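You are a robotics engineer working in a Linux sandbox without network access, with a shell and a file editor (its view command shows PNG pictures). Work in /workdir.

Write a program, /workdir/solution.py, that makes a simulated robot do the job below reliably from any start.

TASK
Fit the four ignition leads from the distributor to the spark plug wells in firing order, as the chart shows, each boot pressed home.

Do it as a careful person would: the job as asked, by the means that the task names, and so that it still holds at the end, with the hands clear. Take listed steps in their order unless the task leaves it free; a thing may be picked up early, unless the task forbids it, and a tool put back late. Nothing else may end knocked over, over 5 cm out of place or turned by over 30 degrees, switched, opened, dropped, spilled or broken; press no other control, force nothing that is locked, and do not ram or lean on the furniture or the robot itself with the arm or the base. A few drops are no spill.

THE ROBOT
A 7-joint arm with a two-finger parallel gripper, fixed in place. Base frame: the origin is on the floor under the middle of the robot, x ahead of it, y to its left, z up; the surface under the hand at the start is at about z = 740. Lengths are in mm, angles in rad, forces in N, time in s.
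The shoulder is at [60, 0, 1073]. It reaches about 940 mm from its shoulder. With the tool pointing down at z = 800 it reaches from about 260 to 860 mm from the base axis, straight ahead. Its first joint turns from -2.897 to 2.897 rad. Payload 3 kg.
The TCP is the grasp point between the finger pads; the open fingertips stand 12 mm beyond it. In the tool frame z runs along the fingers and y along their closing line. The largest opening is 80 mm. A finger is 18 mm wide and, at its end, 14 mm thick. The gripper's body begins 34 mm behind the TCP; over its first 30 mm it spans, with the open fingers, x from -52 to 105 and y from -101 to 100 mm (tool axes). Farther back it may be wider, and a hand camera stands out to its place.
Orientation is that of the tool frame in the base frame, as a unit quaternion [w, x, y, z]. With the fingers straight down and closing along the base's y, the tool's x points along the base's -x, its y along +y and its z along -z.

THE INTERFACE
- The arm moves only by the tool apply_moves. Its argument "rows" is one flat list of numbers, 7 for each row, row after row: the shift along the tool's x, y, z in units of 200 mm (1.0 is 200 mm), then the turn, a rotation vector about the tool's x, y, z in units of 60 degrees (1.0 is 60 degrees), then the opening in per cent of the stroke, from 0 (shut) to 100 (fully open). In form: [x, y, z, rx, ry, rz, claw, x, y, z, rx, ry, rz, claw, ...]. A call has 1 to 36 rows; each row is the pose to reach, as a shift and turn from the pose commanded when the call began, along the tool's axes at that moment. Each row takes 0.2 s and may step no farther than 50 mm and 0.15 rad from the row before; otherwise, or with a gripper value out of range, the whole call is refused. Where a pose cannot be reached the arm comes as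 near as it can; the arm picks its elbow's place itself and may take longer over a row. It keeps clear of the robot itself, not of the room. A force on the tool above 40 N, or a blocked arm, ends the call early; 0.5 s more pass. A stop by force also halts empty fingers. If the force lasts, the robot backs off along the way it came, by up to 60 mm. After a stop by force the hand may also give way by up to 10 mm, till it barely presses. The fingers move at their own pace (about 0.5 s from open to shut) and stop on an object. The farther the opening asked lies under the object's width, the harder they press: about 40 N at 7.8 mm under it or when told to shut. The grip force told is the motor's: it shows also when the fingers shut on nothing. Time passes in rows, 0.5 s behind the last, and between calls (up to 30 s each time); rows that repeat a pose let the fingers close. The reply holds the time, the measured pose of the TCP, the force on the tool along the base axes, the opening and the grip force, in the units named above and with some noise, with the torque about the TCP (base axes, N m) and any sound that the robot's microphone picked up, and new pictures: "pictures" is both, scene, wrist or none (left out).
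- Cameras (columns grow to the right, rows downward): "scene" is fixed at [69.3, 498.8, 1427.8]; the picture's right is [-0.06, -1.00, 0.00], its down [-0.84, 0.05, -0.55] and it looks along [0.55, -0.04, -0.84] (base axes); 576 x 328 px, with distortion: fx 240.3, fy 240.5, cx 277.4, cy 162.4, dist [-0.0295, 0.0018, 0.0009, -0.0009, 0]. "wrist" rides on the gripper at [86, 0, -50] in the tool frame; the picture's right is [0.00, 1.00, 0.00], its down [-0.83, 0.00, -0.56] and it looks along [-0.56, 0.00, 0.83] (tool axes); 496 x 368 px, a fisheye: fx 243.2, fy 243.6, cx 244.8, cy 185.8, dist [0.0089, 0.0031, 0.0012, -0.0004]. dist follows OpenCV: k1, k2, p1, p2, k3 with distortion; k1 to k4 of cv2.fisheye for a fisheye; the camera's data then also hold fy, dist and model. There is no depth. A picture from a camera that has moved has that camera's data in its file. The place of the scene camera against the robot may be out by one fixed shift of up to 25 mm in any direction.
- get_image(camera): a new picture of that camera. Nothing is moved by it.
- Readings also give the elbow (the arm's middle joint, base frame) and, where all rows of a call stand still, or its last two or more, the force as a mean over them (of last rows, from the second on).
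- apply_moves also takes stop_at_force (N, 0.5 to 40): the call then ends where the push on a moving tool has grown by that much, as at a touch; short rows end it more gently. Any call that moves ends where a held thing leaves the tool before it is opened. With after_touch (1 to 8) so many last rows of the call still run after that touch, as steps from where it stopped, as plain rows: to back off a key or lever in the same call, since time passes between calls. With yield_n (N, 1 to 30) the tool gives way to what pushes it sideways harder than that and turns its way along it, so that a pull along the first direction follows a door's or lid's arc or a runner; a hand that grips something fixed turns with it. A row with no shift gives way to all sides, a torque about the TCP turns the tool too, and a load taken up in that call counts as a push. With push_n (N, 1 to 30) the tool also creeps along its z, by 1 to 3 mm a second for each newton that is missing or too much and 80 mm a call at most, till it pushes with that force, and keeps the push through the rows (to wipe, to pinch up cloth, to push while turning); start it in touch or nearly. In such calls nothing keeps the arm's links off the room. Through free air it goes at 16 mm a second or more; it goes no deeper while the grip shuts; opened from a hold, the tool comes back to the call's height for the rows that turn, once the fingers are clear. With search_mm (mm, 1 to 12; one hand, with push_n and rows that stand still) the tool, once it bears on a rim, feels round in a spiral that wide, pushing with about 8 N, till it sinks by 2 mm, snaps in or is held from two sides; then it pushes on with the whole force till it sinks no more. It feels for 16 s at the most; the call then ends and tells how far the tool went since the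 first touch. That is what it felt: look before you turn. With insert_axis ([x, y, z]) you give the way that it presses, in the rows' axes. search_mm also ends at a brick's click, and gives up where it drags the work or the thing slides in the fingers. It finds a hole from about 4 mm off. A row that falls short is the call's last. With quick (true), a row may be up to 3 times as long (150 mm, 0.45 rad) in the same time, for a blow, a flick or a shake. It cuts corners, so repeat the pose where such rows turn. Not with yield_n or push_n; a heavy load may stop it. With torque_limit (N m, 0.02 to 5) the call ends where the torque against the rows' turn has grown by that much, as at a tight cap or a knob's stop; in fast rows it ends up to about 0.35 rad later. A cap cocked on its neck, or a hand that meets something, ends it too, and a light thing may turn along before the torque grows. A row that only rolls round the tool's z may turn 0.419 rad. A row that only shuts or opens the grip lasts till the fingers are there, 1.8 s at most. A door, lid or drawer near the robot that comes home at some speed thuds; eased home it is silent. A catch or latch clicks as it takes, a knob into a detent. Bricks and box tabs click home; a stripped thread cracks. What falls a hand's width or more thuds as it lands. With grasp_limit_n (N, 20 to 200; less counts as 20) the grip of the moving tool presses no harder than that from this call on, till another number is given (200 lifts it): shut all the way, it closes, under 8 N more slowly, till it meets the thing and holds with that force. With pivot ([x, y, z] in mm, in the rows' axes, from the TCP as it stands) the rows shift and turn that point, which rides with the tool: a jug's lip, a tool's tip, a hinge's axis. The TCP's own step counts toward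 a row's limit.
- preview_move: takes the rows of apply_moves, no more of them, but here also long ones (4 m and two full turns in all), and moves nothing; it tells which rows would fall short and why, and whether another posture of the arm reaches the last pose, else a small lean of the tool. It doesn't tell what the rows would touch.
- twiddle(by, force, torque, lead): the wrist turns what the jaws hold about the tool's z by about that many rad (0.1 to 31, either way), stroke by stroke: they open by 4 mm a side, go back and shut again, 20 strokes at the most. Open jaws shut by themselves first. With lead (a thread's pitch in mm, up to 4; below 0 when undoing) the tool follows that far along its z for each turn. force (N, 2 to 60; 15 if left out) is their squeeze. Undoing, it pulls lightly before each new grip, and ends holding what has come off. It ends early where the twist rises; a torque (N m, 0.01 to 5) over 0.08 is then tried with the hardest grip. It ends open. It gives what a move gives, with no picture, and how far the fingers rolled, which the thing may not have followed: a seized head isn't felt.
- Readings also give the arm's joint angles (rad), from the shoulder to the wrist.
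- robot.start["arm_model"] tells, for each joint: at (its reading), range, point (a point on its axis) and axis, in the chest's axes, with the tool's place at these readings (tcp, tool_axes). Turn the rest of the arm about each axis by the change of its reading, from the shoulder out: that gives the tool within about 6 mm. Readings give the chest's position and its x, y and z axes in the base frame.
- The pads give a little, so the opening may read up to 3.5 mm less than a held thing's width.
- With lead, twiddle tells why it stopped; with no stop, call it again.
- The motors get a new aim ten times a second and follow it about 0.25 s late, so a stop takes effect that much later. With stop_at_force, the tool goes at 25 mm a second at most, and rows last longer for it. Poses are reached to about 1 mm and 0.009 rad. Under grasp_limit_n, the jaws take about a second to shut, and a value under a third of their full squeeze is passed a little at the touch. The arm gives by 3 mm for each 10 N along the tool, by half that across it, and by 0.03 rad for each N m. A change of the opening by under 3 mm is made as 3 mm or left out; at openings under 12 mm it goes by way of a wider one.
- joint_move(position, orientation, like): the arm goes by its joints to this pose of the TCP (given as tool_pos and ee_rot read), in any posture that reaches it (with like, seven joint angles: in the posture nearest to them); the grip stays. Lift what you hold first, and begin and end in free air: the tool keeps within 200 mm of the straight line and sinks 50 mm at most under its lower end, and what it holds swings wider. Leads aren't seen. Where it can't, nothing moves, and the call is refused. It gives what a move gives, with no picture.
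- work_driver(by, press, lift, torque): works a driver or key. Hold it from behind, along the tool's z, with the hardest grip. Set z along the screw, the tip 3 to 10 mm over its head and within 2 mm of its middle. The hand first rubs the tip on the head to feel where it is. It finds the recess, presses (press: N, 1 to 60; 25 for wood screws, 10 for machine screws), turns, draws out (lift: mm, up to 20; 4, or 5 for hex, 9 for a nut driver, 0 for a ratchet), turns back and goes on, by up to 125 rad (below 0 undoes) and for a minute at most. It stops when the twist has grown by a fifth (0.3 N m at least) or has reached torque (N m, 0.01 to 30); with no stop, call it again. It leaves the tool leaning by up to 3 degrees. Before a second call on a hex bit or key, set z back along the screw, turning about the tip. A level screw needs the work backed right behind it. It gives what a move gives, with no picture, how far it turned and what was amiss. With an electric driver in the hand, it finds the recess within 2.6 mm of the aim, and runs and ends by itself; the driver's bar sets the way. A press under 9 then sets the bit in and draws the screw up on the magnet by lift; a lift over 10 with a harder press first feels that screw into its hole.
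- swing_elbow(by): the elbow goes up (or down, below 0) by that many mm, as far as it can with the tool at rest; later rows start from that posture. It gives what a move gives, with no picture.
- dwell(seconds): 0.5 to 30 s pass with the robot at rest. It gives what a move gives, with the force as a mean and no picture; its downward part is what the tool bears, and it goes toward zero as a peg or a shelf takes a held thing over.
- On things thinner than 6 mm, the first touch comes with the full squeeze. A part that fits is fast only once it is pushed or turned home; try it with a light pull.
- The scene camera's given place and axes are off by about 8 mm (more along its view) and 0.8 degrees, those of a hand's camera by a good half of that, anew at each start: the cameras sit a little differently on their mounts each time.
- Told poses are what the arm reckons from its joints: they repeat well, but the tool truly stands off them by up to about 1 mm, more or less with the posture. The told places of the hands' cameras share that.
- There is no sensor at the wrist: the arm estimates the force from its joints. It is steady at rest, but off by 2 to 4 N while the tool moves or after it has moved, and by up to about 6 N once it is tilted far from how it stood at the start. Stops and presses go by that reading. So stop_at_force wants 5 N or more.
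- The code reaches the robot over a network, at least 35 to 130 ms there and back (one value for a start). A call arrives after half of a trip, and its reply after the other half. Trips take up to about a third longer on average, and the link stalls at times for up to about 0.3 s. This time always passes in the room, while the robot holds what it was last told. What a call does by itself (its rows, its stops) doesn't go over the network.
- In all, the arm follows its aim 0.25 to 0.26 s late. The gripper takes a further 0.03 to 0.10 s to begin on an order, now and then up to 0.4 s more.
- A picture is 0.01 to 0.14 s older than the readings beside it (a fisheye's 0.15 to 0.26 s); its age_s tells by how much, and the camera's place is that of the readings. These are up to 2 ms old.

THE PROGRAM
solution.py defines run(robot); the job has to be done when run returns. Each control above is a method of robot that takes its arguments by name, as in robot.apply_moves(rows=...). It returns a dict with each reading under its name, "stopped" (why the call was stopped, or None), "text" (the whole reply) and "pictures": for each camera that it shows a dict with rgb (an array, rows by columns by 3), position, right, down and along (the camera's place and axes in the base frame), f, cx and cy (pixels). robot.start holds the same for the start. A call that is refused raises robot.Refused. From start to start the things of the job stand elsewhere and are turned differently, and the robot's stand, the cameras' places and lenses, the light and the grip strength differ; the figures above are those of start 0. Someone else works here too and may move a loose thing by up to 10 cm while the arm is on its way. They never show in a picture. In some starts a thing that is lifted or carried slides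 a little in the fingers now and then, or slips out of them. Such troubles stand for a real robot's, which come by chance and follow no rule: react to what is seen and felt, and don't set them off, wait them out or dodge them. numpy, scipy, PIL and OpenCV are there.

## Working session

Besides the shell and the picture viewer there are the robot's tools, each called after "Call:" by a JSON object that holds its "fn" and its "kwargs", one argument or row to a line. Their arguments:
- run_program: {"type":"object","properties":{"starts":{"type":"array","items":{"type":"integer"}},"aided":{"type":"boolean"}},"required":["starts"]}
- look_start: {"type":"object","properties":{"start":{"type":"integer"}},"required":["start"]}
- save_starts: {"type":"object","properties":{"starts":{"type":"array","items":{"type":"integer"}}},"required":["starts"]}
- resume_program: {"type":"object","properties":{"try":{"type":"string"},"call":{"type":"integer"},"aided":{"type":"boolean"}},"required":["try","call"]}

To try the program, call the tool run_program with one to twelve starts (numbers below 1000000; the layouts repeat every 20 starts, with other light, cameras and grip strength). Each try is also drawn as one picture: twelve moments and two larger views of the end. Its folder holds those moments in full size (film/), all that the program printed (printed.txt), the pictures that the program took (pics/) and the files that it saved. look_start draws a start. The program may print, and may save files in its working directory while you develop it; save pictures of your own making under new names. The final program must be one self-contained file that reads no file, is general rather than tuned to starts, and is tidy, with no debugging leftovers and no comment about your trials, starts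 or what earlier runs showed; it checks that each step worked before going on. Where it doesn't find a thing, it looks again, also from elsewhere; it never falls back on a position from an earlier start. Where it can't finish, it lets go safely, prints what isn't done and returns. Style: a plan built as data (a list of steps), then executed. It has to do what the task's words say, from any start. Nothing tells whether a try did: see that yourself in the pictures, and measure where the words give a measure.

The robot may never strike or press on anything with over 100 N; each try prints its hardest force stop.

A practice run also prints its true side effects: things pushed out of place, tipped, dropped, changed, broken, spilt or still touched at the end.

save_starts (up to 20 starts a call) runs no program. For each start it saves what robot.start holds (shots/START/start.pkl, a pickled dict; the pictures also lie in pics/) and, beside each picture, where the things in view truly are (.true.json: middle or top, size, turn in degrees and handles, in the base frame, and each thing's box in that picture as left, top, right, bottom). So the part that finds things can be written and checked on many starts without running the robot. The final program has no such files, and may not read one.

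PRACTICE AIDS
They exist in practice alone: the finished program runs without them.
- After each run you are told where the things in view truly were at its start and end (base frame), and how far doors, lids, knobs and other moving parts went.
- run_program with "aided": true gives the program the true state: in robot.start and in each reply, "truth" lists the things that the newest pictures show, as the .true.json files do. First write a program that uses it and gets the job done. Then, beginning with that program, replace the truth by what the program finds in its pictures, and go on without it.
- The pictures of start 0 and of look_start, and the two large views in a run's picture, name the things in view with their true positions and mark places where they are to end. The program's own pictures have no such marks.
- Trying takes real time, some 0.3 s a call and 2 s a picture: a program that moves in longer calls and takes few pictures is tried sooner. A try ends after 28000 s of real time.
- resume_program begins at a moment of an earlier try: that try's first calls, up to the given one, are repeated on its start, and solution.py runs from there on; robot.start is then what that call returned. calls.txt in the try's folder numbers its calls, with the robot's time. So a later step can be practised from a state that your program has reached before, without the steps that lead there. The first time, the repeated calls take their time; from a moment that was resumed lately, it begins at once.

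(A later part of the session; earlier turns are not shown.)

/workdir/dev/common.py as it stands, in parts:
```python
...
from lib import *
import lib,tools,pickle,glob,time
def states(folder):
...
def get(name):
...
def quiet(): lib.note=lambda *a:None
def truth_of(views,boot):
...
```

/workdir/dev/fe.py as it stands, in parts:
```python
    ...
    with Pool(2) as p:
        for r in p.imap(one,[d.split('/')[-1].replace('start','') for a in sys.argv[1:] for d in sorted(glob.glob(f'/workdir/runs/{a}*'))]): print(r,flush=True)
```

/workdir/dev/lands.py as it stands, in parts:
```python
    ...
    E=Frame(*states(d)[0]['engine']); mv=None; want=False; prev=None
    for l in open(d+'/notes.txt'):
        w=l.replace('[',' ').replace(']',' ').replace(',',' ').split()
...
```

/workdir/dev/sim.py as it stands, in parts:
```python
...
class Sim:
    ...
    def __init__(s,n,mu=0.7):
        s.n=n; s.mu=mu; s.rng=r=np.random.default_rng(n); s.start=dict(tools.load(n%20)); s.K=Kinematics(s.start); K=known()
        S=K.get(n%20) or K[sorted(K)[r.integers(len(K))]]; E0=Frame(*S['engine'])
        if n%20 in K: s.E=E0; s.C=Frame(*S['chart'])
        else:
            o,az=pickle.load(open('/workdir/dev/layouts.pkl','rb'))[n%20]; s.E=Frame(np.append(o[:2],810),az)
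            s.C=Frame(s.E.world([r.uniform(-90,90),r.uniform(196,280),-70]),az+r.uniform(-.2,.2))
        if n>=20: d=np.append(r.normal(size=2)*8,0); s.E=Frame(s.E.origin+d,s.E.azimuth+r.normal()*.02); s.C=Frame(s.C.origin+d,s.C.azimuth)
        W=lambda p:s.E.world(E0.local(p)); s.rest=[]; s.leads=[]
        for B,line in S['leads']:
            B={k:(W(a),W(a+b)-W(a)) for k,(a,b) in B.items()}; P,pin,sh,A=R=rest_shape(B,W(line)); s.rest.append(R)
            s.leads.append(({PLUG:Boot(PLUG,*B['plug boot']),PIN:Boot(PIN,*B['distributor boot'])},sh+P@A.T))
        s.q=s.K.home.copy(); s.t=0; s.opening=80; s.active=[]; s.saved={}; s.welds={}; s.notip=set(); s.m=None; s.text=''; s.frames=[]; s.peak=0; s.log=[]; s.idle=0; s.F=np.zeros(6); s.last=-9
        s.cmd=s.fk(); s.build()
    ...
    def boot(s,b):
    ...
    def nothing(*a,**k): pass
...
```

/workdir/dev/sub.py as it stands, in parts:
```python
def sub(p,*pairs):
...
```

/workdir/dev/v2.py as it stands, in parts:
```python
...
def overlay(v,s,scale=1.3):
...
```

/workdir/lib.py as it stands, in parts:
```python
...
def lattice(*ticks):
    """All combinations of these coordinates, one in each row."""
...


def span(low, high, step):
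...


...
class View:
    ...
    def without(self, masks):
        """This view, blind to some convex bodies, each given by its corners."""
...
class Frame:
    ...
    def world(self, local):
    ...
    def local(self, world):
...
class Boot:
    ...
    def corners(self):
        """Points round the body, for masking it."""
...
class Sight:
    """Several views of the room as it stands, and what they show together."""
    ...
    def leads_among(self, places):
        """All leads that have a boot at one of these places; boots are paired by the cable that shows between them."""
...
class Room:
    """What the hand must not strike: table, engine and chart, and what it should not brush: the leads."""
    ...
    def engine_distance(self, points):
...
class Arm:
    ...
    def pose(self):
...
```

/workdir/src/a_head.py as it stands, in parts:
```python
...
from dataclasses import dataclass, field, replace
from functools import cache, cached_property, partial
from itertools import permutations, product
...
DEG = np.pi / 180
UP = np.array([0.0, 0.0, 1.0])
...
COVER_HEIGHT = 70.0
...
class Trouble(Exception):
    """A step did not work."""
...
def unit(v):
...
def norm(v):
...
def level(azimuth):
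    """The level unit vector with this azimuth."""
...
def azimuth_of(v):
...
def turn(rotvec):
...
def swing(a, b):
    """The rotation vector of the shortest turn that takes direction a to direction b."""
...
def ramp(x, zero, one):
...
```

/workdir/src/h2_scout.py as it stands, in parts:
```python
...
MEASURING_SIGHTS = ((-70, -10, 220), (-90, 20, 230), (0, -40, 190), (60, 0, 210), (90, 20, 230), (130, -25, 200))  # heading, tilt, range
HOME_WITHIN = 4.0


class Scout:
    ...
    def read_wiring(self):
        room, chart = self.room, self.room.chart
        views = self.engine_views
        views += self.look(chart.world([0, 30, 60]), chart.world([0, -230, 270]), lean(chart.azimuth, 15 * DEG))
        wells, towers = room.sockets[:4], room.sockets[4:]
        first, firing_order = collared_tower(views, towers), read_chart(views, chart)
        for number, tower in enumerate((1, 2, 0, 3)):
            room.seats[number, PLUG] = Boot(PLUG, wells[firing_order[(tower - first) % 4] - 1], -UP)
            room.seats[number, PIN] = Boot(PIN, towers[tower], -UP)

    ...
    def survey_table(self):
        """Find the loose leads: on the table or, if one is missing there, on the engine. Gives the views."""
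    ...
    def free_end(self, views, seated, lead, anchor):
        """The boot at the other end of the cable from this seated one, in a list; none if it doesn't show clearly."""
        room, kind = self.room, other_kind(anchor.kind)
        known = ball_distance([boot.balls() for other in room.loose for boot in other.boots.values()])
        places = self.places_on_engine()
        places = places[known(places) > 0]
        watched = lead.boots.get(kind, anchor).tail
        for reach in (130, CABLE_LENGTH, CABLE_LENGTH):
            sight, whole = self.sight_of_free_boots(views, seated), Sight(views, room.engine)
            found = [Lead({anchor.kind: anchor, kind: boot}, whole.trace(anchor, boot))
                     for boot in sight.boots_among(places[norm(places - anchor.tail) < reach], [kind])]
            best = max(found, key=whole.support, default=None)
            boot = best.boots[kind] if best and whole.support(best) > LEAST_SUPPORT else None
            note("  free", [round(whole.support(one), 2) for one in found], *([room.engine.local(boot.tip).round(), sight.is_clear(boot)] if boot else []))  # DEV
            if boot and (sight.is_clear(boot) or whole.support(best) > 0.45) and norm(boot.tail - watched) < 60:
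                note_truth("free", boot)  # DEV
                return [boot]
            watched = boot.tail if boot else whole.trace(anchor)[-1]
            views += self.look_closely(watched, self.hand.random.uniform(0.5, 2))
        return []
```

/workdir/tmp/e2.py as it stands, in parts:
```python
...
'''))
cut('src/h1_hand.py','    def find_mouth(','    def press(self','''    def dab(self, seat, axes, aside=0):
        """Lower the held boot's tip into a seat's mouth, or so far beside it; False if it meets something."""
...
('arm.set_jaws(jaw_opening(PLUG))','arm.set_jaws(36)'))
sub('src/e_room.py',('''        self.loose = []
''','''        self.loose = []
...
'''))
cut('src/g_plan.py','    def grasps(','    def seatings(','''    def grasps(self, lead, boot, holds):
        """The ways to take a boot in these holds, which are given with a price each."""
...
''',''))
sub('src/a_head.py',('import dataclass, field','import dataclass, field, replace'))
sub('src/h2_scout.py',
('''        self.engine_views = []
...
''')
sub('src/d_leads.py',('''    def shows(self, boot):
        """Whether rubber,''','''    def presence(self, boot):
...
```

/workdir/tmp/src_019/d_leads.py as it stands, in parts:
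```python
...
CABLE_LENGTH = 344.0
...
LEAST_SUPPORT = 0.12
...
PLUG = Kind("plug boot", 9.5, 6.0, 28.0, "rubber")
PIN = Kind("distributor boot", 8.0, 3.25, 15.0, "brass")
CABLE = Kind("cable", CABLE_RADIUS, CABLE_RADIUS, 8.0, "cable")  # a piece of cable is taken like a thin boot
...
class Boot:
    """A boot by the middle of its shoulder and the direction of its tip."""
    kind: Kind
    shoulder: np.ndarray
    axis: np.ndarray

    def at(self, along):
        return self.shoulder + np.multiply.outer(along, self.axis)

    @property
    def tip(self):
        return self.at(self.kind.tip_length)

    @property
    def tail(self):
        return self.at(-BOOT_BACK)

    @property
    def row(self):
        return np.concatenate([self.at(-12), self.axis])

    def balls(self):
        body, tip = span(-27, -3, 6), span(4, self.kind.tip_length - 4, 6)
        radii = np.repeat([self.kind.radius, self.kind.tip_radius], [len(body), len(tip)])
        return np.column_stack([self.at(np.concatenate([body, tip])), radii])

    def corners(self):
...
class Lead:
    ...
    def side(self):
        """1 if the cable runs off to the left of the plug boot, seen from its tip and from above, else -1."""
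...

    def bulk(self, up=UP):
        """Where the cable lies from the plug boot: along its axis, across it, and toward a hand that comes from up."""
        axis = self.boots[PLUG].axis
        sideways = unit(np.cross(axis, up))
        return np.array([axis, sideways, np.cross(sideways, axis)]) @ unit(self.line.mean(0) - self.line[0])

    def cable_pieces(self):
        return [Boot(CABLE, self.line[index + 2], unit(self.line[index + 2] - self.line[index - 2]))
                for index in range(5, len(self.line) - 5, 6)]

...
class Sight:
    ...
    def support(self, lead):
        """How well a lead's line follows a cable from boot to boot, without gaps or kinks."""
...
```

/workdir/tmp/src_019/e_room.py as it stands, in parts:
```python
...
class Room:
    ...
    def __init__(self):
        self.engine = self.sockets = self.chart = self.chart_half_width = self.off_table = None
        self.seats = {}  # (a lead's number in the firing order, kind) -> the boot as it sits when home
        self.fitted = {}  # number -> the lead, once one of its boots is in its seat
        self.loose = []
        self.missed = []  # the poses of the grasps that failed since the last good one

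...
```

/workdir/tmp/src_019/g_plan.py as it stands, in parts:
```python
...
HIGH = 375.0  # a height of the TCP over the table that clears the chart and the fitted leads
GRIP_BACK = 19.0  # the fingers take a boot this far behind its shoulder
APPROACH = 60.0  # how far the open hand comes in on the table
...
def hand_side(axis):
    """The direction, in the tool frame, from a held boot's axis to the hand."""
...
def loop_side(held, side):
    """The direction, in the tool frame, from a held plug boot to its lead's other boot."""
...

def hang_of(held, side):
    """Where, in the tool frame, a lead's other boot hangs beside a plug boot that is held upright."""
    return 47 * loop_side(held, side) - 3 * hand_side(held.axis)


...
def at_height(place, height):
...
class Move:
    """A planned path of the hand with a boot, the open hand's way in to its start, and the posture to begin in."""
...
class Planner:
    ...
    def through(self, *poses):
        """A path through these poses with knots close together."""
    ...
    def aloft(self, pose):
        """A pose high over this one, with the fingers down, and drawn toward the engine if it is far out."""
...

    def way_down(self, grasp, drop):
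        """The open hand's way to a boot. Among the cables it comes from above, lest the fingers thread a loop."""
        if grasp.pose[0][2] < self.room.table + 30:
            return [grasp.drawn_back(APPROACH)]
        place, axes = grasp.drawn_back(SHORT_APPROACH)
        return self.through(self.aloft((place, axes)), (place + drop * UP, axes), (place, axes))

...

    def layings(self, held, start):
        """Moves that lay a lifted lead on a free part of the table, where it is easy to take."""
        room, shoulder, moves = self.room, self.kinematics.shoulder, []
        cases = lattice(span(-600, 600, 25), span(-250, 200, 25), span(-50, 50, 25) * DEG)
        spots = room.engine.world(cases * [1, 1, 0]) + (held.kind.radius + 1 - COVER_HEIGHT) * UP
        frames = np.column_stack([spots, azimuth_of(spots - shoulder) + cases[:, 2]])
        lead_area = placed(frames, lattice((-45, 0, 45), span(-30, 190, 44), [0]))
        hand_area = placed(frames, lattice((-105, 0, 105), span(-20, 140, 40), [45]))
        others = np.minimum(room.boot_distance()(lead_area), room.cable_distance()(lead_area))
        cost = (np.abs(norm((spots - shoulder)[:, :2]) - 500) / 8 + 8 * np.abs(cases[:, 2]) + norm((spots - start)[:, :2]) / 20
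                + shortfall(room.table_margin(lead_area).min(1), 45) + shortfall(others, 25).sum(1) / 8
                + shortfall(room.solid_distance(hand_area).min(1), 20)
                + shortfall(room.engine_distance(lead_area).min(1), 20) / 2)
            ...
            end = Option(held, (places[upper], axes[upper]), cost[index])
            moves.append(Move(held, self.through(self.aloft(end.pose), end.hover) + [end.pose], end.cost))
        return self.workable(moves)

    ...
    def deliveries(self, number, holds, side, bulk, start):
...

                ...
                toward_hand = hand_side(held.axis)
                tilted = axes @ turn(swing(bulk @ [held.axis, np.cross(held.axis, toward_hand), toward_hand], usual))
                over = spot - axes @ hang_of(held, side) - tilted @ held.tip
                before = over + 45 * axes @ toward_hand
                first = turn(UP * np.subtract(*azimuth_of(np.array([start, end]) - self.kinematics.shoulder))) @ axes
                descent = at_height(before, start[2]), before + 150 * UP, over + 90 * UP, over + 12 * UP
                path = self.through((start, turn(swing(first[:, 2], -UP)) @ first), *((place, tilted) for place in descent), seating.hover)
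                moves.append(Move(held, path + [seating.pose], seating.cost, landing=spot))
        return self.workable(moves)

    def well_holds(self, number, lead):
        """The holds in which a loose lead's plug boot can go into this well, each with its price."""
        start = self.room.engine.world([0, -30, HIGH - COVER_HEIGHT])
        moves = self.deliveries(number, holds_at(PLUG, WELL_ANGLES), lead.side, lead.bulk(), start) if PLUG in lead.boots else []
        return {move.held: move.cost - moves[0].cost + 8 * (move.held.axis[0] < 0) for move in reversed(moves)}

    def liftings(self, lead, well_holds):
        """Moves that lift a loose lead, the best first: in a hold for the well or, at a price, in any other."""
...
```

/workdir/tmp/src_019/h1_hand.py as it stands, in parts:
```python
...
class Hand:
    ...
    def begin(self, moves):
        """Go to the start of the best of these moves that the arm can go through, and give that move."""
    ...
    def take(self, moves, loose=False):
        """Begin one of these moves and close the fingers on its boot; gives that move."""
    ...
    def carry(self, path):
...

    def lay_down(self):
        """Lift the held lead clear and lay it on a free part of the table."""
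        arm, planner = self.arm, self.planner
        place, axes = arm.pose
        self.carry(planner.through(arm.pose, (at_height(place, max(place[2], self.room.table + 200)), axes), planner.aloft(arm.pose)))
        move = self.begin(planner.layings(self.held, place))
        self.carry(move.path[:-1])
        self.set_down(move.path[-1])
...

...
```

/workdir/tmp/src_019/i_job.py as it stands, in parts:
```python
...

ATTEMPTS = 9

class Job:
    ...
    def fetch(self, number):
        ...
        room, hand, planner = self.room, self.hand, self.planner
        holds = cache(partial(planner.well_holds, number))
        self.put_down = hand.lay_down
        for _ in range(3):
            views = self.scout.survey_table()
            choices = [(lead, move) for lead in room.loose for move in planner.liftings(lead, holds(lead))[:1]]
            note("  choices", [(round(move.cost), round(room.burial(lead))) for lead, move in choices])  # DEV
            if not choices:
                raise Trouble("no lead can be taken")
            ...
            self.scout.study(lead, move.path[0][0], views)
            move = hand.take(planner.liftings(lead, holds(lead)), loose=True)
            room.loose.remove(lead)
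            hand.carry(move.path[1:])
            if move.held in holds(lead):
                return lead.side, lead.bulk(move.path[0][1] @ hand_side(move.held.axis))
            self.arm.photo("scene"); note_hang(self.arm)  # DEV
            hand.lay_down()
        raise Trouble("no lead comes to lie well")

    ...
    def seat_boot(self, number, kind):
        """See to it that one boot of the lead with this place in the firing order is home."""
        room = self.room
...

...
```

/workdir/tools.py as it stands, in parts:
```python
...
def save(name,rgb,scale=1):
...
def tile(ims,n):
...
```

```bash
cd /workdir && cat dev/sub.py && cat > tmp/e1.py <<'EOF'
import sys; sys.path.insert(0,'/workdir/dev')
from sub import *
sub('src/h2_scout.py',
 ("        for reach in (130, CABLE_LENGTH, CABLE_LENGTH):\n","        for reach, enough in ((130, 0.4), (CABLE_LENGTH, 0.3), (CABLE_LENGTH, LEAST_SUPPORT)):\n"),
 ("whole.support(best) > 0.45)","whole.support(best) > enough)"),
 ("enumerate((1, 2, 0, 3))","enumerate(FITTING_ORDER)"),
 ("HOME_WITHIN = 4.0\n","HOME_WITHIN = 4.0\nFITTING_ORDER = (1, 2, 0, 3)  # of the towers: so the fitted cables leave the most room for the next\n"))
sub('src/e_room.py',("(a lead's number in the firing order, kind)","(a lead's number, kind)"))
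sub('src/d_leads.py',
 ('''    def bulk(self, up=UP):''','''    @property
    def is_relaxed(self):
        """Whether the lead lies in the shape in which it will hang, with its boots side by side."""
        if len(self.boots) < 2:
            return False
        plug, pin = self.boots[PLUG], self.boots[PIN]
        outward, gap = self.side * unit(np.cross(plug.axis, UP)), pin.tail - plug.tail
        return gap @ outward > 20 and -33 < gap @ plug.axis < 18 and -15 * DEG < np.arctan2(pin.axis @ outward, pin.axis @ plug.axis) < 36 * DEG

    def bulk(self, up=UP):'''),
 ('''        return [Boot(CABLE, self.line[index + 2], unit(self.line[index + 2] - self.line[index - 2]))
                for index in range(5, len(self.line) - 5, 6)]''',
  '''        """Pieces of the cable, each pointing to the nearer boot."""
        return [Boot(CABLE, line[index], unit(line[index] - line[index + 4]))
                for index in (3, 9, 15, 19) for line in (self.line, self.line[::-1])]'''))
sub('src/g_plan.py',
 ('''def hang_of(held, side):
    """Where, in the tool frame, a lead's other boot hangs beside a plug boot that is held upright."""
    return 47 * loop_side(held, side) - 3 * hand_side(held.axis)''',
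  '''def hang_of(held, side, counterbent=0):
    """Where, in the tool frame, a lead's other boot hangs beside an upright plug boot: nearer if the loop is bent against it."""
    return (47 - 30 * counterbent) * loop_side(held, side) - (3 + 9 * counterbent) * hand_side(held.axis)'''),
 ('''    def way_down(self, grasp, drop):''','''    def in_lane(self, pose):
        """A pose on the bearing of this one, high in front of the engine: there a hanging lead catches on nothing."""
        shoulder = self.kinematics.shoulder
        reach = np.clip(norm((self.room.sockets - shoulder)[:, :2]).min() - 100, 380, 560)
        return at_height(shoulder + reach * level(azimuth_of(pose[0] - shoulder)), self.room.table + LANE), self.aloft(pose)[1]

    def lane(self, start, goal):
        """The two ends of the way along the lane from a place's bearing to a pose's."""
        first, last = azimuth_of(np.array([start, goal[0]]) - self.kinematics.shoulder)
        return self.in_lane((start, turn((first - last) * UP) @ goal[1])), self.in_lane(goal)

    def way_down(self, grasp, drop):'''),
 ('''    def layings(self, held, start):
        """Moves that lay a lifted lead on a free part of the table, where it is easy to take."""''',
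  '''    def layings(self, held, start, sweep):
        """Moves that lay a lifted lead on a free part of the table, where it is easy to take.

        The hand comes down from so far along its y as sweep says, which spreads a loop that hangs straight down.
        """'''),
 ('''            moves.append(Move(held, self.through(self.aloft(end.pose), end.hover) + [end.pose], end.cost))''',
  '''            beside = end.pose[0] + 70 * UP + sweep * end.pose[1][:, 1], end.pose[1]
            path = self.through(*self.lane(start, end.pose), self.aloft(end.pose), beside, end.hover)
            moves.append(Move(held, path + [end.pose], end.cost))'''),
 ('''                tilted = axes @ turn(swing(bulk @ [held.axis, np.cross(held.axis, toward_hand), toward_hand], usual))
                over = spot - axes @ hang_of(held, side) - tilted @ held.tip
                before = over + 45 * axes @ toward_hand
                first = turn(UP * np.subtract(*azimuth_of(np.array([start, end]) - self.kinematics.shoulder))) @ axes
                descent = at_height(before, start[2]), before + 150 * UP, over + 90 * UP, over + 12 * UP
                path = self.through((start, turn(swing(first[:, 2], -UP)) @ first), *((place, tilted) for place in descent), seating.hover)
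''','''                actual = bulk @ [held.axis, np.cross(held.axis, toward_hand), toward_hand]
                tilted = axes @ turn(swing(actual, usual))
                over = spot - axes @ hang_of(held, side, ramp(actual @ loop_side(held, side), 0.22, -0.1)) - tilted @ held.tip
                before = over + 45 * axes @ toward_hand
                descent = at_height(before, self.room.table + HIGH), before + 150 * UP, over + 90 * UP, over + 12 * UP
                path = self.through(*self.lane(start, (before, axes)), *((place, tilted) for place in descent), seating.hover)
'''),
 ("        start = self.room.engine.world([0, -30, HIGH - COVER_HEIGHT])\n","        start = self.room.seats[number, PLUG].shoulder\n"),
 ("GRIP_BACK = 19.0","LANE = 465.0  # and one at which a carried lead clears them, too\nGRIP_BACK = 19.0"))
sub('src/h1_hand.py',
 ('''    def lay_down(self):
        """Lift the held lead clear and lay it on a free part of the table."""
        arm, planner = self.arm, self.planner
        place, axes = arm.pose
        self.carry(planner.through(arm.pose, (at_height(place, max(place[2], self.room.table + 200)), axes), planner.aloft(arm.pose)))
        move = self.begin(planner.layings(self.held, place))
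''','''    def hoist(self):
        """Lift the held lead clear of everything."""
        arm, planner, table = self.arm, self.planner, self.room.table
        place, axes = arm.pose
        if place[2] < table + HIGH - 10:
            self.carry(planner.through(arm.pose, (at_height(place, max(place[2], table + 200)), axes), planner.aloft(arm.pose)))
        place, axes = arm.pose
        paths = [planner.through(arm.pose, (at_height(place, table + height), axes), planner.in_lane(arm.pose)) for height in (LANE, HIGH)]
        self.carry(next(filter(arm.can_follow, paths), [arm.pose]))

    def lay_down(self, sweep=0):
        """Lay the held lead on a free part of the table."""
        self.hoist()
        move = self.begin(self.planner.layings(self.held, self.arm.pose[0], sweep))
'''))
sub('src/i_job.py',
 ("ATTEMPTS = 9","ATTEMPTS = 12"),
 ('''        holds = cache(partial(planner.well_holds, number))
        self.put_down = hand.lay_down
        for _ in range(3):
            views = self.scout.survey_table()
            choices = [(lead, move) for lead in room.loose for move in planner.liftings(lead, holds(lead))[:1]]
''','''        self.put_down = hand.lay_down
        for choosy in (True, True, False):
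            views = self.scout.survey_table()
            holds = {lead: {} if choosy and not lead.is_relaxed else planner.well_holds(number, lead) for lead in room.loose}
            choices = [(lead, move) for lead in room.loose for move in planner.liftings(lead, holds[lead])[:1]]
'''),
 ('''planner.liftings(lead, holds(lead)), loose=True)''','''planner.liftings(lead, holds[lead]), loose=True)'''),
 ('''            if move.held in holds(lead):
                return lead.side, lead.bulk(move.path[0][1] @ hand_side(move.held.axis))
''','''            place, axes = move.path[0]
            if move.held in holds[lead]:
                hand.hoist()
                return lead.side, lead.bulk(axes @ hand_side(move.held.axis))
'''),
 ('''            hand.lay_down()
        raise Trouble("no lead comes''','''            hand.lay_down(sweep=50 * np.sign((lead.line.mean(0) - place) @ axes[:, 1]) * (move.held.kind is CABLE))
        raise Trouble("no lead comes'''),
 ("See to it that one boot of the lead with this place in the firing order is home.","See to it that one boot of the lead with this number is home."))
sub('src/a_head.py',("import cache, cached_property","import cached_property"))
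EOF
python tmp/e1.py && grep -n "cache" src/*.py | grep -v cached_property; python build.py lib && python build.py dev && cat dev/sim.py
```

```text
def sub(p,*pairs):
    s=open('/workdir/'+p).read()
    for a,b in pairs:
        assert s.count(a)==1,(p,a,s.count(a))
        s=s.replace(a,b)
    open('/workdir/'+p,'w').write(s)
def cut(f,a,b,new):
    f='/workdir/'+f; s=open(f).read(); i=s.index(a); j=s.index(b,i) if b else len(s); open(f,'w').write(s[:i]+new+s[j:])
"""An offline stand-in for the robot: my own cable model, my kinematics, perfect sight."""
import os; os.environ['OMP_NUM_THREADS']=os.environ['OPENBLAS_NUM_THREADS']='1'
from common import *
import mujoco
from scipy.spatial import ConvexHull
N=18; EI=0.0015; MPIN=0.012; MC=0.016; DT=0.004
f=lambda v:' '.join(f'{x/1000:.6f}' for x in np.ravel(v))
def q_of(M): return np.roll(Rotation.from_matrix(M).as_quat(),1)
fq=lambda M:' '.join(map(str,q_of(M)))
DIRS=unit(lattice((-1,0,1),(-1,0,1),(-1,0,1))); DIRS=DIRS[norm(DIRS)>0.5]
def hull(b): p=(b[:,None,:3]+b[:,None,3:]*DIRS).reshape(-1,3); return p[ConvexHull(p).vertices]
FING=np.array([[x*a,y,z] for x in(-1,1) for a,y,z in((9,0,12),(9,14,12),(9,0,-6),(10.5,8,-40),(10.5,27,-40),(10.5,27,-24))],float)
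MESH=dict(body=hull(np.concatenate([balls(12,(-10,10),(-90,90),[-46]),balls(27,[0],(-76,76),(-62,-76))])),cam=hull(balls(12,(88,108),(-10,10),(-58,-76))),
  brk=hull(np.concatenate([balls(8,[88],(-8,8),[-76]),balls(8,[30],(-8,8),[-98])])),bump=hull(balls(10,(-30,-42),(-10,10),(-58,-82))),
  wrist=hull(balls(45,[0],[0],(-135,-180))),knob=hull(balls(65,[0],[0],(-215,-260))),fL=FING,fR=FING*[1,-1,1])
def rest_shape(B,line):
    sh,ax=B['plug boot']; A=np.array([ax,unit(np.cross(UP,ax)),np.cross(ax,unit(np.cross(UP,ax)))]); l=(line-sh)@A.T
    if norm(l[0])>norm(l[-1]): l=l[::-1]
    pin=(B['distributor boot'][0]-sh)@A.T,B['distributor boot'][1]@A.T
    l=np.vstack([[-34,0,0],l[2:-2],pin[0]-34*pin[1]]); l[1:-1]=ndimage.gaussian_filter1d(l,0.7,axis=0,mode='nearest')[1:-1]
    s=np.append(0,np.cumsum(norm(np.diff(l,axis=0))))
    return np.column_stack([np.interp(np.linspace(0,s[-1],N+1),s,c) for c in l.T]),pin,sh,A.T
def lead_xml(i,P,pin,pos,A):
    k=EI/(0.344/N); o=f'<body name="P{i}" pos="{f(pos)}" quat="{fq(A)}"><freejoint name="j{i}"/>'
    o+=f'<geom class="l" type="cylinder" fromto="{f([0,0,0,-27,0,0])}" size="0.0095" mass="0.014"/><geom class="l" type="capsule" fromto="{f([22,0,0,-28,0,0])}" size="0.0059" mass="0.003" name="P{i}t"/>'
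    J=f'<joint type="ball" stiffness="{k}" damping="{k*0.06}" armature="2e-6"/>'; prev=np.zeros(3)
    for j in range(N):
        o+=f'<body name="c{i}_{j}" pos="{f(P[j]-prev)}">{J}<geom class="l" type="capsule" fromto="0 0 0 {f(P[j+1]-P[j])}" size="0.0035" mass="{MC/N}"/>'; prev=P[j]
    a=pin[1]
    o+=f'<body name="D{i}" pos="{f(P[N]-prev)}">{J}<geom class="l" type="cylinder" fromto="{f([7*a,34*a])}" size="0.008" mass="{MPIN*0.8}"/><geom class="l" name="D{i}t" type="capsule" fromto="{f([4*a,45.8*a])}" size="0.00325" mass="{MPIN*0.2}"/></body>'
    return o+'</body>'*(N+1)
@cache
def known():
    K={}
    for d in sorted(glob.glob('/workdir/runs/0[1-9]?_start*'))[::-1]:
        s=int(d.split('start')[-1])%20
        if s in K or int(d.split('/')[-1][:3])<13: continue
        try: S=[x for x in states(d) if x['tag']=='loose'][0]
        except Exception: continue
        if len(S['leads'])==4 and all(len(b)==2 for b,_ in S['leads']): K[s]=S
    return K
class Sim:
    class Refused(Exception): pass
    def __init__(s,n,mu=0.7):
        s.n=n; s.mu=mu; s.rng=r=np.random.default_rng(n); s.start=dict(tools.load(n%20)); s.K=Kinematics(s.start); K=known()
        S=K.get(n%20) or K[sorted(K)[r.integers(len(K))]]; E0=Frame(*S['engine'])
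        if n%20 in K: s.E=E0; s.C=Frame(*S['chart'])
        else:
            o,az=pickle.load(open('/workdir/dev/layouts.pkl','rb'))[n%20]; s.E=Frame(np.append(o[:2],810),az)
            s.C=Frame(s.E.world([r.uniform(-90,90),r.uniform(196,280),-70]),az+r.uniform(-.2,.2))
        if n>=20: d=np.append(r.normal(size=2)*8,0); s.E=Frame(s.E.origin+d,s.E.azimuth+r.normal()*.02); s.C=Frame(s.C.origin+d,s.C.azimuth)
        W=lambda p:s.E.world(E0.local(p)); s.rest=[]; s.leads=[]
        for B,line in S['leads']:
            B={k:(W(a),W(a+b)-W(a)) for k,(a,b) in B.items()}; P,pin,sh,A=R=rest_shape(B,W(line)); s.rest.append(R)
            s.leads.append(({PLUG:Boot(PLUG,*B['plug boot']),PIN:Boot(PIN,*B['distributor boot'])},sh+P@A.T))
        s.q=s.K.home.copy(); s.t=0; s.opening=80; s.active=[]; s.saved={}; s.welds={}; s.notip=set(); s.m=None; s.text=''; s.frames=[]; s.peak=0; s.log=[]; s.idle=0; s.F=np.zeros(6); s.last=-9
        s.cmd=s.fk(); s.build()
    def fk(s): p,a,_,_=s.K.forward(s.q[None]); return p[0],a[0]
    def statics(s):
        box=lambda lo,hi:lattice(*zip(lo,hi)); cyl=lambda c,r,z0,z1:np.array([[c[0]+r*np.cos(a),c[1]+r*np.sin(a),z] for a in np.arange(16)*np.pi/8 for z in(z0,z1)])
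        o=[(box((-186,-73,-70),(186,172,-58)),(60,90,160)),(box((-163,-53,-60),(163,50,-22)),(150,150,150)),(box((-158,-45,-30),(158,45,0)),(190,60,50)),
           (box((-52,98,-60),(0,138,-12)),(190,170,60)),(cyl((0,118),41,-60,10),(70,55,50))]+[(cyl(t,10,5,26.4),(90,75,70)) for t in TOWERS]
        t=np.tan(CHART_LEAN)
        return [(s.E.world(p),c) for p,c in o]+[(s.C.world([[u,v,z] for u in(-205,205) for v,z in((0,0),(265*t,265),(265*t+8,265),(8,0))]),(235,230,215))]
    def build(s):
        if s.m is not None:
            for i in s.built: a=s.m.jnt_qposadr[s.m.joint(f'j{i}').id]; s.saved[i]=s.d.qpos[a:a+7+4*(N+1)].copy()
            hq=s.d.qpos[:9].copy()
        else: hq=None
        p,a=s.fk(); st=s.statics()
        x=f'<mujoco><option timestep="{DT}" integrator="implicitfast" cone="elliptic" impratio="3" iterations="30" tolerance="1e-6" viscosity="0.003"/><default><geom friction="{s.mu}" solref="0.008 1" solimp="0.97 0.999 0.001" contype="0" conaffinity="1"/><equality solref="0.008 1" solimp="0.999 0.9999 0.001"/><default class="l"><geom contype="7" conaffinity="4"/></default><default class="h"><geom conaffinity="2"/></default></default><asset>'
        x+=''.join(f'<mesh name="{k}" vertex="{f(v)}"/>' for k,v in [*MESH.items(),*((f's{i}',v[0]) for i,v in enumerate(st))])+'</asset><worldbody>'
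        x+=f'<geom type="plane" size="3 3 1" pos="0 0 {(s.E.origin[2]-70)/1000}"/>'+''.join(f'<geom type="mesh" mesh="s{i}"/>' for i in range(len(st)))
        x+=f'<body name="aim" mocap="true" pos="{f(p)}" quat="{fq(a)}"/><body name="hand" childclass="h" gravcomp="1" pos="{f(p)}" quat="{fq(a)}"><freejoint/><inertial pos="0 0 0" mass="2" diaginertia=".05 .05 .05"/>'
        x+=''.join(f'<geom type="mesh" mesh="{k}" name="{k}"/>' for k in list(MESH)[:6])
        for k,sg in(('fL',1),('fR',-1)): x+=f'<body name="{k}" gravcomp="1"><joint name="{k}" type="slide" axis="0 {sg} 0" damping="60" armature="0.5"/><geom type="mesh" mesh="{k}" name="{k}" mass="0.05"/></body>'
        x+='</body>'+''.join(lead_xml(i,*s.rest[i]) for i in s.active)+'</worldbody><equality><weld body1="aim" body2="hand" solref="0.02 1" solimp="0.9 0.9 0.001"/><joint joint1="fL" joint2="fR"/>'
        if s.active: x+=f'<weld name="grip" body1="hand" body2="P{s.active[0]}" active="false" torquescale="1"/>'
        x+=''.join(f'<weld name="{k}{i}" body1="world" body2="{k}{i}" active="false" torquescale="1"/>' for i in s.active for k in 'PD')
        x+='</equality><actuator><position joint="fL" kp="5000" forcerange="-12 12"/></actuator></mujoco>'
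        s.m=m=mujoco.MjModel.from_xml_string(x); s.d=d=mujoco.MjData(m); s.built=list(s.active)
        if hq is not None: d.qpos[:9]=hq
        else: d.qpos[7:9]=.04
        for i in s.active:
            if i in s.saved: a=m.jnt_qposadr[m.joint(f'j{i}').id]; d.qpos[a:a+len(s.saved[i])]=s.saved[i]
        s.sync(); mujoco.mj_forward(m,d)
    def sync(s):
        m,d=s.m,s.d; d.eq_active[2:]=0
        for k,(b,rel) in s.welds.items(): e=m.equality(k).id; m.eq_obj2id[e]=m.body(b).id; m.eq_data[e,:3]=0; m.eq_data[e,3:10]=rel; d.eq_active[e]=1
        for i in s.active:
            for k in 'PD':
                b=f'{k}{i}'; g=m.geom(b+'t').id; m.geom_contype[g]=m.geom_contype[g-1]=4+(b not in s.notip)+2*(b!=s.gripped)
        for k in('fL','fR'): m.geom_contype[m.geom(k).id]=0
    @property
    def gripped(s): return s.welds['grip'][0] if 'grip' in s.welds else None
    def body(s,b): b=s.d.body(b); return b.xpos*1000,b.xmat.reshape(3,3).copy()
    def weld(s,key,b,to='world'):
        (p,A),(q,B)=s.body(to),s.body(b); s.welds[key]=b,np.append((q-p)@A/1000,q_of(A.T@B)); s.sync()
    def boot(s,b):
        p,A=s.body(b)
        if b[0]=='P': return Boot(PLUG,p,A[:,0])
        a=A@s.rest[int(b[1])][1][1]; return Boot(PIN,p+34*a,a)
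    def update(s):
        for i in s.active: b=s.m.body(f'c{i}_0').id; s.leads[i]=({PLUG:s.boot(f'P{i}'),PIN:s.boot(f'D{i}')},s.d.xpos[b:b+N+1]*1000)
    def touching(s):
        m=s.m; return {(m.geom(h).name,m.body(m.geom_bodyid[o]).name) for c in s.d.contact.geom for h,o in(c,c[::-1]) if 2<=m.geom_bodyid[h]<=4}
    def go(s,pose,dur,limit=40,base=0):
        """simulate; the share done before a force stop, or None"""
        d=s.d; p0,q0=d.mocap_pos[0].copy(),d.mocap_quat[0].copy(); p1,q1=pose[0]/1000,q_of(pose[1]); q1*=np.sign(q0@q1) or 1; n=max(int(dur/DT/3),1)
        s.update(); H=np.concatenate(hand_balls(80))
        near=s.active and clearance(ball_distance([np.column_stack([s.leads[i][1],np.full(N+1,4)]) for i in s.active]+[b.balls() for i in s.active for b in s.leads[i][0].values()]),pose[0][None],pose[1][None],H)[0]<35
        s.idle=0 if near else s.idle+dur
        if s.idle>1 or not s.active:
            d.mocap_pos[0]=d.qpos[:3]=p1; d.mocap_quat[0]=d.qpos[3:7]=q1; d.qvel[:8]=0; d.qpos[7:9]=d.ctrl[0]; s.t+=dur; s.F[:]=0; mujoco.mj_kinematics(s.m,d); return
        for k in range(1,n+1):
            d.mocap_pos[0]=p0+(p1-p0)*k/n; d.mocap_quat[0]=unit(q0+(q1-q0)*k/n); mujoco.mj_step(s.m,d,3); s.t+=3*DT
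            if d.time<2.5*DT: raise RuntimeError('unstable')
            F=np.zeros(6); w=np.zeros(6); hb=s.m.geom_bodyid[d.contact.geom]; hb=(hb>=2)&(hb<=4)
            for c in np.flatnonzero(hb.any(1)):
                mujoco.mj_contactForce(s.m,d,c,w); g=w[:3]@d.contact.frame[c].reshape(3,3)*(1 if hb[c,1] else -1); F[:3]+=g; F[3:]+=np.cross(d.contact.pos[c]-d.qpos[:3],g)
            if s.gripped and s.gripped not in s.welds: F[:3]+=d.efc_force[7:10]
            s.F+=.25*(F-s.F)
            if norm(s.F[:3])>s.peak: s.peak=norm(s.F[:3]); s.peak_at=s.t,s.touching() if s.peak>4 else ()
            if norm(s.F[:3]-base)>limit or norm(s.F[:3])>40: s.snap(); return k/n
        if s.t>s.last+.35: s.snap()
    def snap(s): s.update(); s.last=s.t; s.frames.append((s.t,s.body('hand'),s.d.qpos[7]*1000,[s.leads[i] for i in s.active],norm(s.F[:3]),lib.TAG[0]))
    def reply(s,stopped=None):
        p,a=s.fk(); text,s.text=s.text,''
        return {'t':round(s.t,1),'tool_pos':p,'ee_rot':q_of(a),'contact_force':s.F[:3].copy(),'moment':s.F[3:].copy(),'gripper_width':round(s.d.qpos[7]*2000-1.5*bool(s.gripped),1),'joint angles':s.q.copy(),'stopped':stopped,'text':text}
    def goals(s,rows):
        p,a=s.cmd
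        return [((p+a@r[:3]*200,a@turn(r[3:6]*np.pi/3)),r[6]*.8) for r in np.reshape(rows,(-1,7))]
    def ik(s,pose,q,n=8): q,e=s.K.solve(pose[0][None],pose[1][None],q[None],n); return q[0],e[0]
    def preview_move(s,rows):
        q=s.q
        for pose,_ in s.goals(rows):
            q,e=s.ik(pose,q,12)
            if e>.02: return {'would fall short':1,'text':''}
        return {}
    def jaws(s,opening):
        if abs(opening-s.opening)<.1: return
        s.opening=opening; p,a=s.fk()
        if opening==0:
            i=min(range(4),key=lambda i:min(norm(s.leads[i][1]-p)))
            if i not in s.active: s.active.append(i); s.build()
        elif s.gripped: del s.welds['grip']; s.sync()
        s.d.ctrl[0]=opening/2000
        seated=[b for b in s.welds if b!='grip' and norm(s.boot(b).at(-19)-p)<14]
        if opening==0 and seated: s.d.ctrl[0]=.009
        if opening or seated: s.go((p,a),.5)
        for k in range(40 if opening==0 else 0):
            s.go((p,a),.012); T=s.touching(); both=seated or sorted({b for h,b in T if h=='fL'}&{b for h,b in T if h=='fR'})
            if both and (k>30 or seated or s.d.qpos[7]<{'P':.0099,'D':.0087,'c':.004}[both[0][0]]): s.weld('grip',both[0],'hand'); s.d.ctrl[0]=s.d.qpos[7]; break
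    def stop(s,q0,share):
        peak=norm(s.F[:3]); s.q=q0+(s.q-q0)*share
        if peak>30:
            for _ in range(12):
                if norm(s.F[:3])<15: break
                p,a=s.fk(); s.q=s.ik((p+2*unit(s.F[:3]),a),s.q)[0]; d=s.d; p,a=s.fk(); d.mocap_pos[0]=p/1000; s.F*=.7; s.go((p,a),.1,99)
        s.cmd=s.fk(); return s.reply(f'the force passed its limit at {peak:.0f} N' if peak>39 else 'touch')
    def apply_moves(s,rows,stop_at_force=None,**kw):
        base=s.F[:3].copy()
        for pose,opening in s.goals(rows):
            s.jaws(opening); q0=s.q; p0=s.fk()[0]; s.q,_=s.ik(pose,s.q); s.cmd=pose; goal=s.fk(); g=s.gripped
            if g in s.welds and goal[0][2]>p0[2]+1: del s.welds[g]; s.sync(); s.text+='heard pop'
            if g and g not in s.welds and g[0]!='c' and g in s.notip and s.boot(g).tip[2]>s.E.origin[2]+70: s.notip.discard(g)
            share=s.go(goal,max(.2,norm(goal[0]-p0)/40) if norm(goal[0]-p0)>5 or not stop_at_force else .1,stop_at_force or 40,base if stop_at_force else 0)
            if share: return s.stop(q0,share)
        s.go(s.fk(),.2); return s.reply()
    def joint_move(s,position,orientation,like):
        q,e=s.ik((np.array(position),Rotation.from_quat(np.roll(orientation,-1)).as_matrix()),np.array(like),20)
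        if e>.02: raise s.Refused('no posture')
        n=int(np.abs(q-s.q).max()/.04)+2; start=s.q
        for k in range(1,n+1):
            q0=s.q; s.q=start+(q-start)*(1-np.cos(np.pi*k/n))/2; share=s.go(s.fk(),.04+.4/n)
            if share: return s.stop(q0,share)
        s.cmd=s.fk(); s.go(s.cmd,.2); return s.reply()
    def is_seated(s,i,kind): return ('P' if kind is PLUG else 'D')+str(i) in s.welds

def patch(L):
    def nothing(*a,**k): pass
    def find(self): s=self.arm.robot; self.room.place(s.E,s.C); self.room.off_table=s.E.world(np.array([p for p in lattice(span(-720,720,20),span(-400,400,20),[-70]) if abs(p[0])>560 or p[1]<-230]))
    def wiring(self):
        s=self.arm.robot; self.room.sockets=s.E.world(np.vstack([WELLS,TOWERS]))
        for n,c in enumerate(map(int,os.environ.get('ORDER','3412'))): self.room.seats[n,PLUG]=Boot(PLUG,s.E.world(WELLS[c-1]),-UP); self.room.seats[n,PIN]=Boot(PIN,s.E.world(TOWERS[(1,3,4,2).index(c)]),-UP)
    def fine(s,l): t=np.linspace(0,N,44); return np.column_stack([np.interp(t,np.arange(N+1),c) for c in l.T])+ndimage.gaussian_filter1d(s.rng.normal(size=(44,3))*4,2,axis=0)
    def noisy(s,b): return Boot(b.kind,b.shoulder+s.rng.normal(size=3)*.5,unit(b.axis+s.rng.normal(size=3)*.02))
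    def survey(self):
        s=self.arm.robot; self.look_round(L.TABLE_SIGHTS[::2]); s.update(); on=[i for i in range(4) if s.is_seated(i,PLUG) or s.is_seated(i,PIN)]
        if sorted(s.active)!=on: s.active=on; s.build()
        self.room.loose=[Lead(dict(s.leads[i][0]),fine(s,s.leads[i][1])) for i in range(4) if i not in on]; return []
    def watch(self):
        s=self.arm.robot; room=self.room; self.look_round(L.ENGINE_SIGHTS); s.update()
        for n,lead in list(room.fitted.items()):
            I=[i for i in s.active for k in(PLUG,PIN) if s.is_seated(i,k) and norm(s.leads[i][0][k].shoulder-room.seats[n,k].shoulder)<8]
            if not I: del room.fitted[n]; continue
            i=I[0]; lead.boots={k:room.seats[n,k] if s.is_seated(i,k) else noisy(s,s.leads[i][0][k]) for k in(PLUG,PIN)}; lead.line=fine(s,s.leads[i][1])
            if not s.is_seated(i,PIN): b=lead.boots[PIN]; L.note('  free',s.E.local(b.tip).round(),(b.axis@s.E.axes).round(2))
    def mouth(self,seat):
        s=self.arm.robot; arm=self.arm; g=s.gripped
        if g[0]!='PD'[seat.kind is PIN]: raise Trouble('wrong thing held')
        true=s.boot(g).into(arm.pose); off=norm(true.tip-self.held.tip)
        if off>15: raise Trouble(f'held badly {off:.0f}')
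        self.held=true; s.notip.add(g); s.sync(); arm.travel([aligned(arm.pose[1],true,seat)],step=8)
    def press(self,seat,hold):
        s=self.arm.robot; s.weld(s.gripped,s.gripped); self.arm.heard['snap']+=1; L.note('  press 0 0 0'); return True
    class FakeSight:
        def __init__(s,*a): pass
        def boot_match(s,*a): return [1]
    L.Sight=FakeSight; L.Arm.photo=L.Scout.measure_engine=L.Scout.study=L.note_truth=L.note_hang=L.note_state=nothing
    L.Scout.find_engine,L.Scout.read_wiring,L.Scout.survey_table,L.Scout.watch_leads,L.Hand.find_mouth,L.Hand.press_home=find,wiring,survey,watch,mouth,press
    def note_move(arm,path):
        s=arm.robot; r=arm.reading
        L.note('   mv',r['t'],s.E.local(arm.pose[0]).round(),'peak',round(s.peak),*(sorted(s.peak_at[1]) if s.peak>4 else ()),'w',arm.width,r['stopped'] or ''); s.peak=0
    L.note_move=note_move

def play(n,tag='a',attempts=3):
    s=Sim(n); out=[]; lib.note=lambda *a:out.append(' '.join(fmt(x) for x in a)); lib.print=lambda *a:lib.note('PRINT',*a); lib.ATTEMPTS=attempts; t=time.time()
    try: lib.run(s)
    except Exception:
        import traceback; out.append('PRINT '+traceback.format_exc()[-600:].replace('\n','|'))
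    os.makedirs('/workdir/sims',exist_ok=True); open(f'/workdir/sims/{tag}{n}.txt','w').write('\n'.join(out)+'\n')
    pickle.dump((s.E.origin,s.E.azimuth,s.statics(),[(a,b,c,[({k.name:(x.shoulder,x.axis) for k,x in B.items()},l) for B,l in L],F,T) for a,b,c,L,F,T in s.frames]),open(f'/workdir/sims/{tag}{n}.pkl','wb'))
    return brief(n,out)+f' ({time.time()-t:.0f}s)'
def brief(n,lines):
    o=[]
    for l in lines:
        w=l.replace('[',' ').replace(']',' ').split()
        if not w: continue
        if w[0]=='STEP' and w[1]=='seat': o.append('|'+str(['first','second','third','fourth'].index(w[3])+1)+w[5][0].upper())
        elif w[0]=='move': o.append(f'c{float(w[2]):.0f}a{w[4]}')
        elif w[0]=='TROUBLE': o.append('!'+' '.join(w[1:]).replace('the ','')[:26])
        elif w[0]=='NB': o.append(''.join(w[1:]))
        elif w[0]=='mv' and int(w[6])>5: o.append(f'F{w[6]}@{float(w[1]):.0f}')
    return f"{n} {'OK' if 'All four' in lines[-1] else 'FAIL'} "+' '.join(o)+(lines[-1] if 'Error' in lines[-1] else '')
patch(lib)
if __name__=='__main__':
    from multiprocessing import Pool
    known(); ns=[n for a in sys.argv[2:] for n in(range(*map(int,a.split(':'))) if ':' in a else [int(a)])]
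    with Pool(2) as p:
        for r in p.imap_unordered(partial(play,tag=sys.argv[1]),ns): print(r,flush=True)
```

```bash
cd /workdir && sed -i 's/^import lib,tools,pickle,glob,time/import lib,tools,pickle,glob,time\nfrom functools import cache/' dev/common.py && cat > dev/ts.py <<'EOF'
"""ts.py runs: table surveys on logged views against the truth"""
import os; os.environ['OMP_NUM_THREADS']=os.environ['OPENBLAS_NUM_THREADS']='1'
from common import *
quiet()
def events(name):
    V,S,E=get(name); d='/workdir/runs/'+name.replace('_','_start'); L=open(d+'/notes.txt').read().split('\n'); pics=[]
    for l in L:
        w=l.split()
        if not w: continue
        if w[0] in('STEP','move'): pics=[]
        if w[0]=='pic' and w[2]=='wrist': pics.append(int(w[1]))
        if w[0]=='loose':
            s=[s for s in S if s['n']>pics[-1] and s['tag']=='loose'][0]
            yield [V[i] for i in pics],s,E,pics,''.join(w[1:]).replace("'",'')
def one(name):
    o=[]
    for k,(views,s,E,pics,was) in enumerate(events(name)):
        if k>9: break
        boots=[Boot(PLUG if 'plug' in k else PIN,*b) for B,_ in s['leads'][:4] for k,b in B.items()]
        seated=[b for b in boots if b.axis[2]==-1]
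        T=[]
        for v in views:
            for t in v.truth or []:
                if 'boot' in t['name'] and all(norm(np.array(t['centre'])-x['centre'])>4 for x in T) and all(norm(b.shoulder-t['centre'])>14 for b in seated): T.append(t)
        room=Room(); room.place(E)
        places=E.world(lattice(span(-680,680,5),span(-330,330,5),[-60])); places=places[room.engine_distance(places)>0]
        if len(views)>5:
            p=E.world(lattice(span(-300,300,6),span(-180,240,6),span(-62,82,6))); places=np.concatenate([places,p[room.engine_distance(p)>4]])
        leads=Sight([v.without([b.corners() for b in seated]) for v in views],E).leads_among(places)
        errs=[norm(truth_of(views,b)[0]) for l in leads for b in l.boots.values()]
        now=','.join(''.join(k.name[0] for k in l.boots) for l in leads)
        bad=len(errs)!=len(T) or max(errs,default=0)>5 or any(len(l.boots)<2 for l in leads)
        o.append(f"{pics[-1]}:{was}>{now} T{len(T)} e{max(errs,default=0):.0f}" if bad else '.')
    return name+' '+' '.join(o)
if __name__=='__main__':
    from multiprocessing import Pool
    with Pool(2) as p:
        for r in p.imap(one,[d.split('/')[-1].replace('start','') for a in sys.argv[1:] for d in sorted(glob.glob(f'/workdir/runs/{a}*'))]): print(r,flush=True)
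EOF
cd dev && time python ts.py 019
```

```text
019_20 . . . . .
019_22 . . . . . .
019_23 . . 63:[pd-1,pd-1,p1]>pd,pd,p T6 e4 . . . . 150:[pd-1]>pd T2 e7 177:[p1]>p T2 e3 225:[]>pd,pd,p T3 e170
019_24 15:[pd-1,pd-1,pd-1,pd-1]>pd,pd,pd,pd T8 e6 . . 74:[pd-1,p1,d1]>pd,p,d T4 e7 84:[pd-1,pd-1]>pd,pd T4 e6 . 142:[pd-1,pd-1]>pd,pd T5 e2 183:[pd-1,pd-1]>pd,pd T6 e3 218:[pd-1]>pd T4 e1 227:[pd-1]>pd T4 e4
019_25 15:[pd-1,pd-1,pd-1,d1]>pd,pd,pd,d T8 e2 34:[pd-1,pd-1,d1]>pd,pd,pd T6 e7 . 70:[pd1,pd-1,pd-1]>pd,pd,d T6 e6 . . . . .
019_26 . . . . . .
019_27 . . . . . .
019_29 . . . . . . .
019_31 . . . . 78:[pd1,pd-1,d1]>pd,pd,d T6 e2 . . .
019_32 15:[pd-1,pd-1,pd1,p-1,d1]>pd,pd,pd,p,d T8 e2 . 44:[pd-1,pd-1,pd-1]>pd,pd,pd T6 e6 . . . . . . .
019_34 . . . . .
019_38 . . . . .
real	2m11.308s
user	4m17.966s
sys	0m1.761s
```

```bash
cd /workdir/dev && cat > t30.py <<'EOF'
from ts import *
from v2 import overlay
name,pic=sys.argv[1],int(sys.argv[2]); lib.note=lambda *a:print(*map(fmt,a))
for views,s,E,pics,was in events(name):
    if pics[-1]!=pic: continue
    boots=[Boot(PLUG if 'plug' in k else PIN,*b) for B,_ in s['leads'][:4] for k,b in B.items()]
    seated=[b for b in boots if b.axis[2]==-1]; print(len(seated),pics)
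    room=Room(); room.place(E)
    places=E.world(lattice(span(-680,680,5),span(-330,330,5),[-60])); places=places[room.engine_distance(places)>0]
    if len(views)>5:
        p=E.world(lattice(span(-300,300,6),span(-180,240,6),span(-62,82,6))); places=np.concatenate([places,p[room.engine_distance(p)>4]])
    leads=Sight([v.without([b.corners() for b in seated]) for v in views],E).leads_among(places)
    T={tuple(E.local(np.array(t['centre'])).round()):t['name'][:12] for v in views for t in v.truth or [] if 'boot' in t['name'] and all(norm(b.shoulder-t['centre'])>14 for b in seated)}
    print({tuple(map(int,k)):v for k,v in T.items()})
    st=dict(leads=[({k.name:(b.shoulder,b.axis) for k,b in l.boots.items()},l.line) for l in leads])
    tools.save('v.png',tools.tile([overlay(views[int(i)],st) for i in sys.argv[3:]],2))
EOF
python t30.py 019_23 225 6 8
```

```text
5 [217, 218, 219, 220, 221, 222, 223, 224, 225]
    found plug boot [-16.3 -28.9  20.4] [-0.59 -0.45 -0.67] 0.88
    found plug boot [289.3 -89.8 -57. ] [-0.11 -0.92 -0.37] 0.76
    found plug boot [-19.7  81.9  67.9] [-0.86  0.37 -0.35] 0.65
    found distributor boot [-36.4 111.1  45.1] [-0.77 -0.42  0.48] 0.63
    found distributor boot [162.7  31.7 -17.8] [-0.29 -0.5   0.81] 0.58
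    found plug boot [166.9  27.6 -42.8] [-0.17  0.05 -0.98] 0.55
    pairs [(142, np.float64(0.18)), (198, np.float64(0.11)), (160, np.float64(0.04)), (76, np.float64(0.1)), (213, np.float64(0.08)), (197, np.float64(-0.12)), (41, np.float64(0.18))]
{(-14, -27, 25): 'spark plug b', (290, -87, -52): 'spark plug b', (102, 58, 135): 'distributor '}
```

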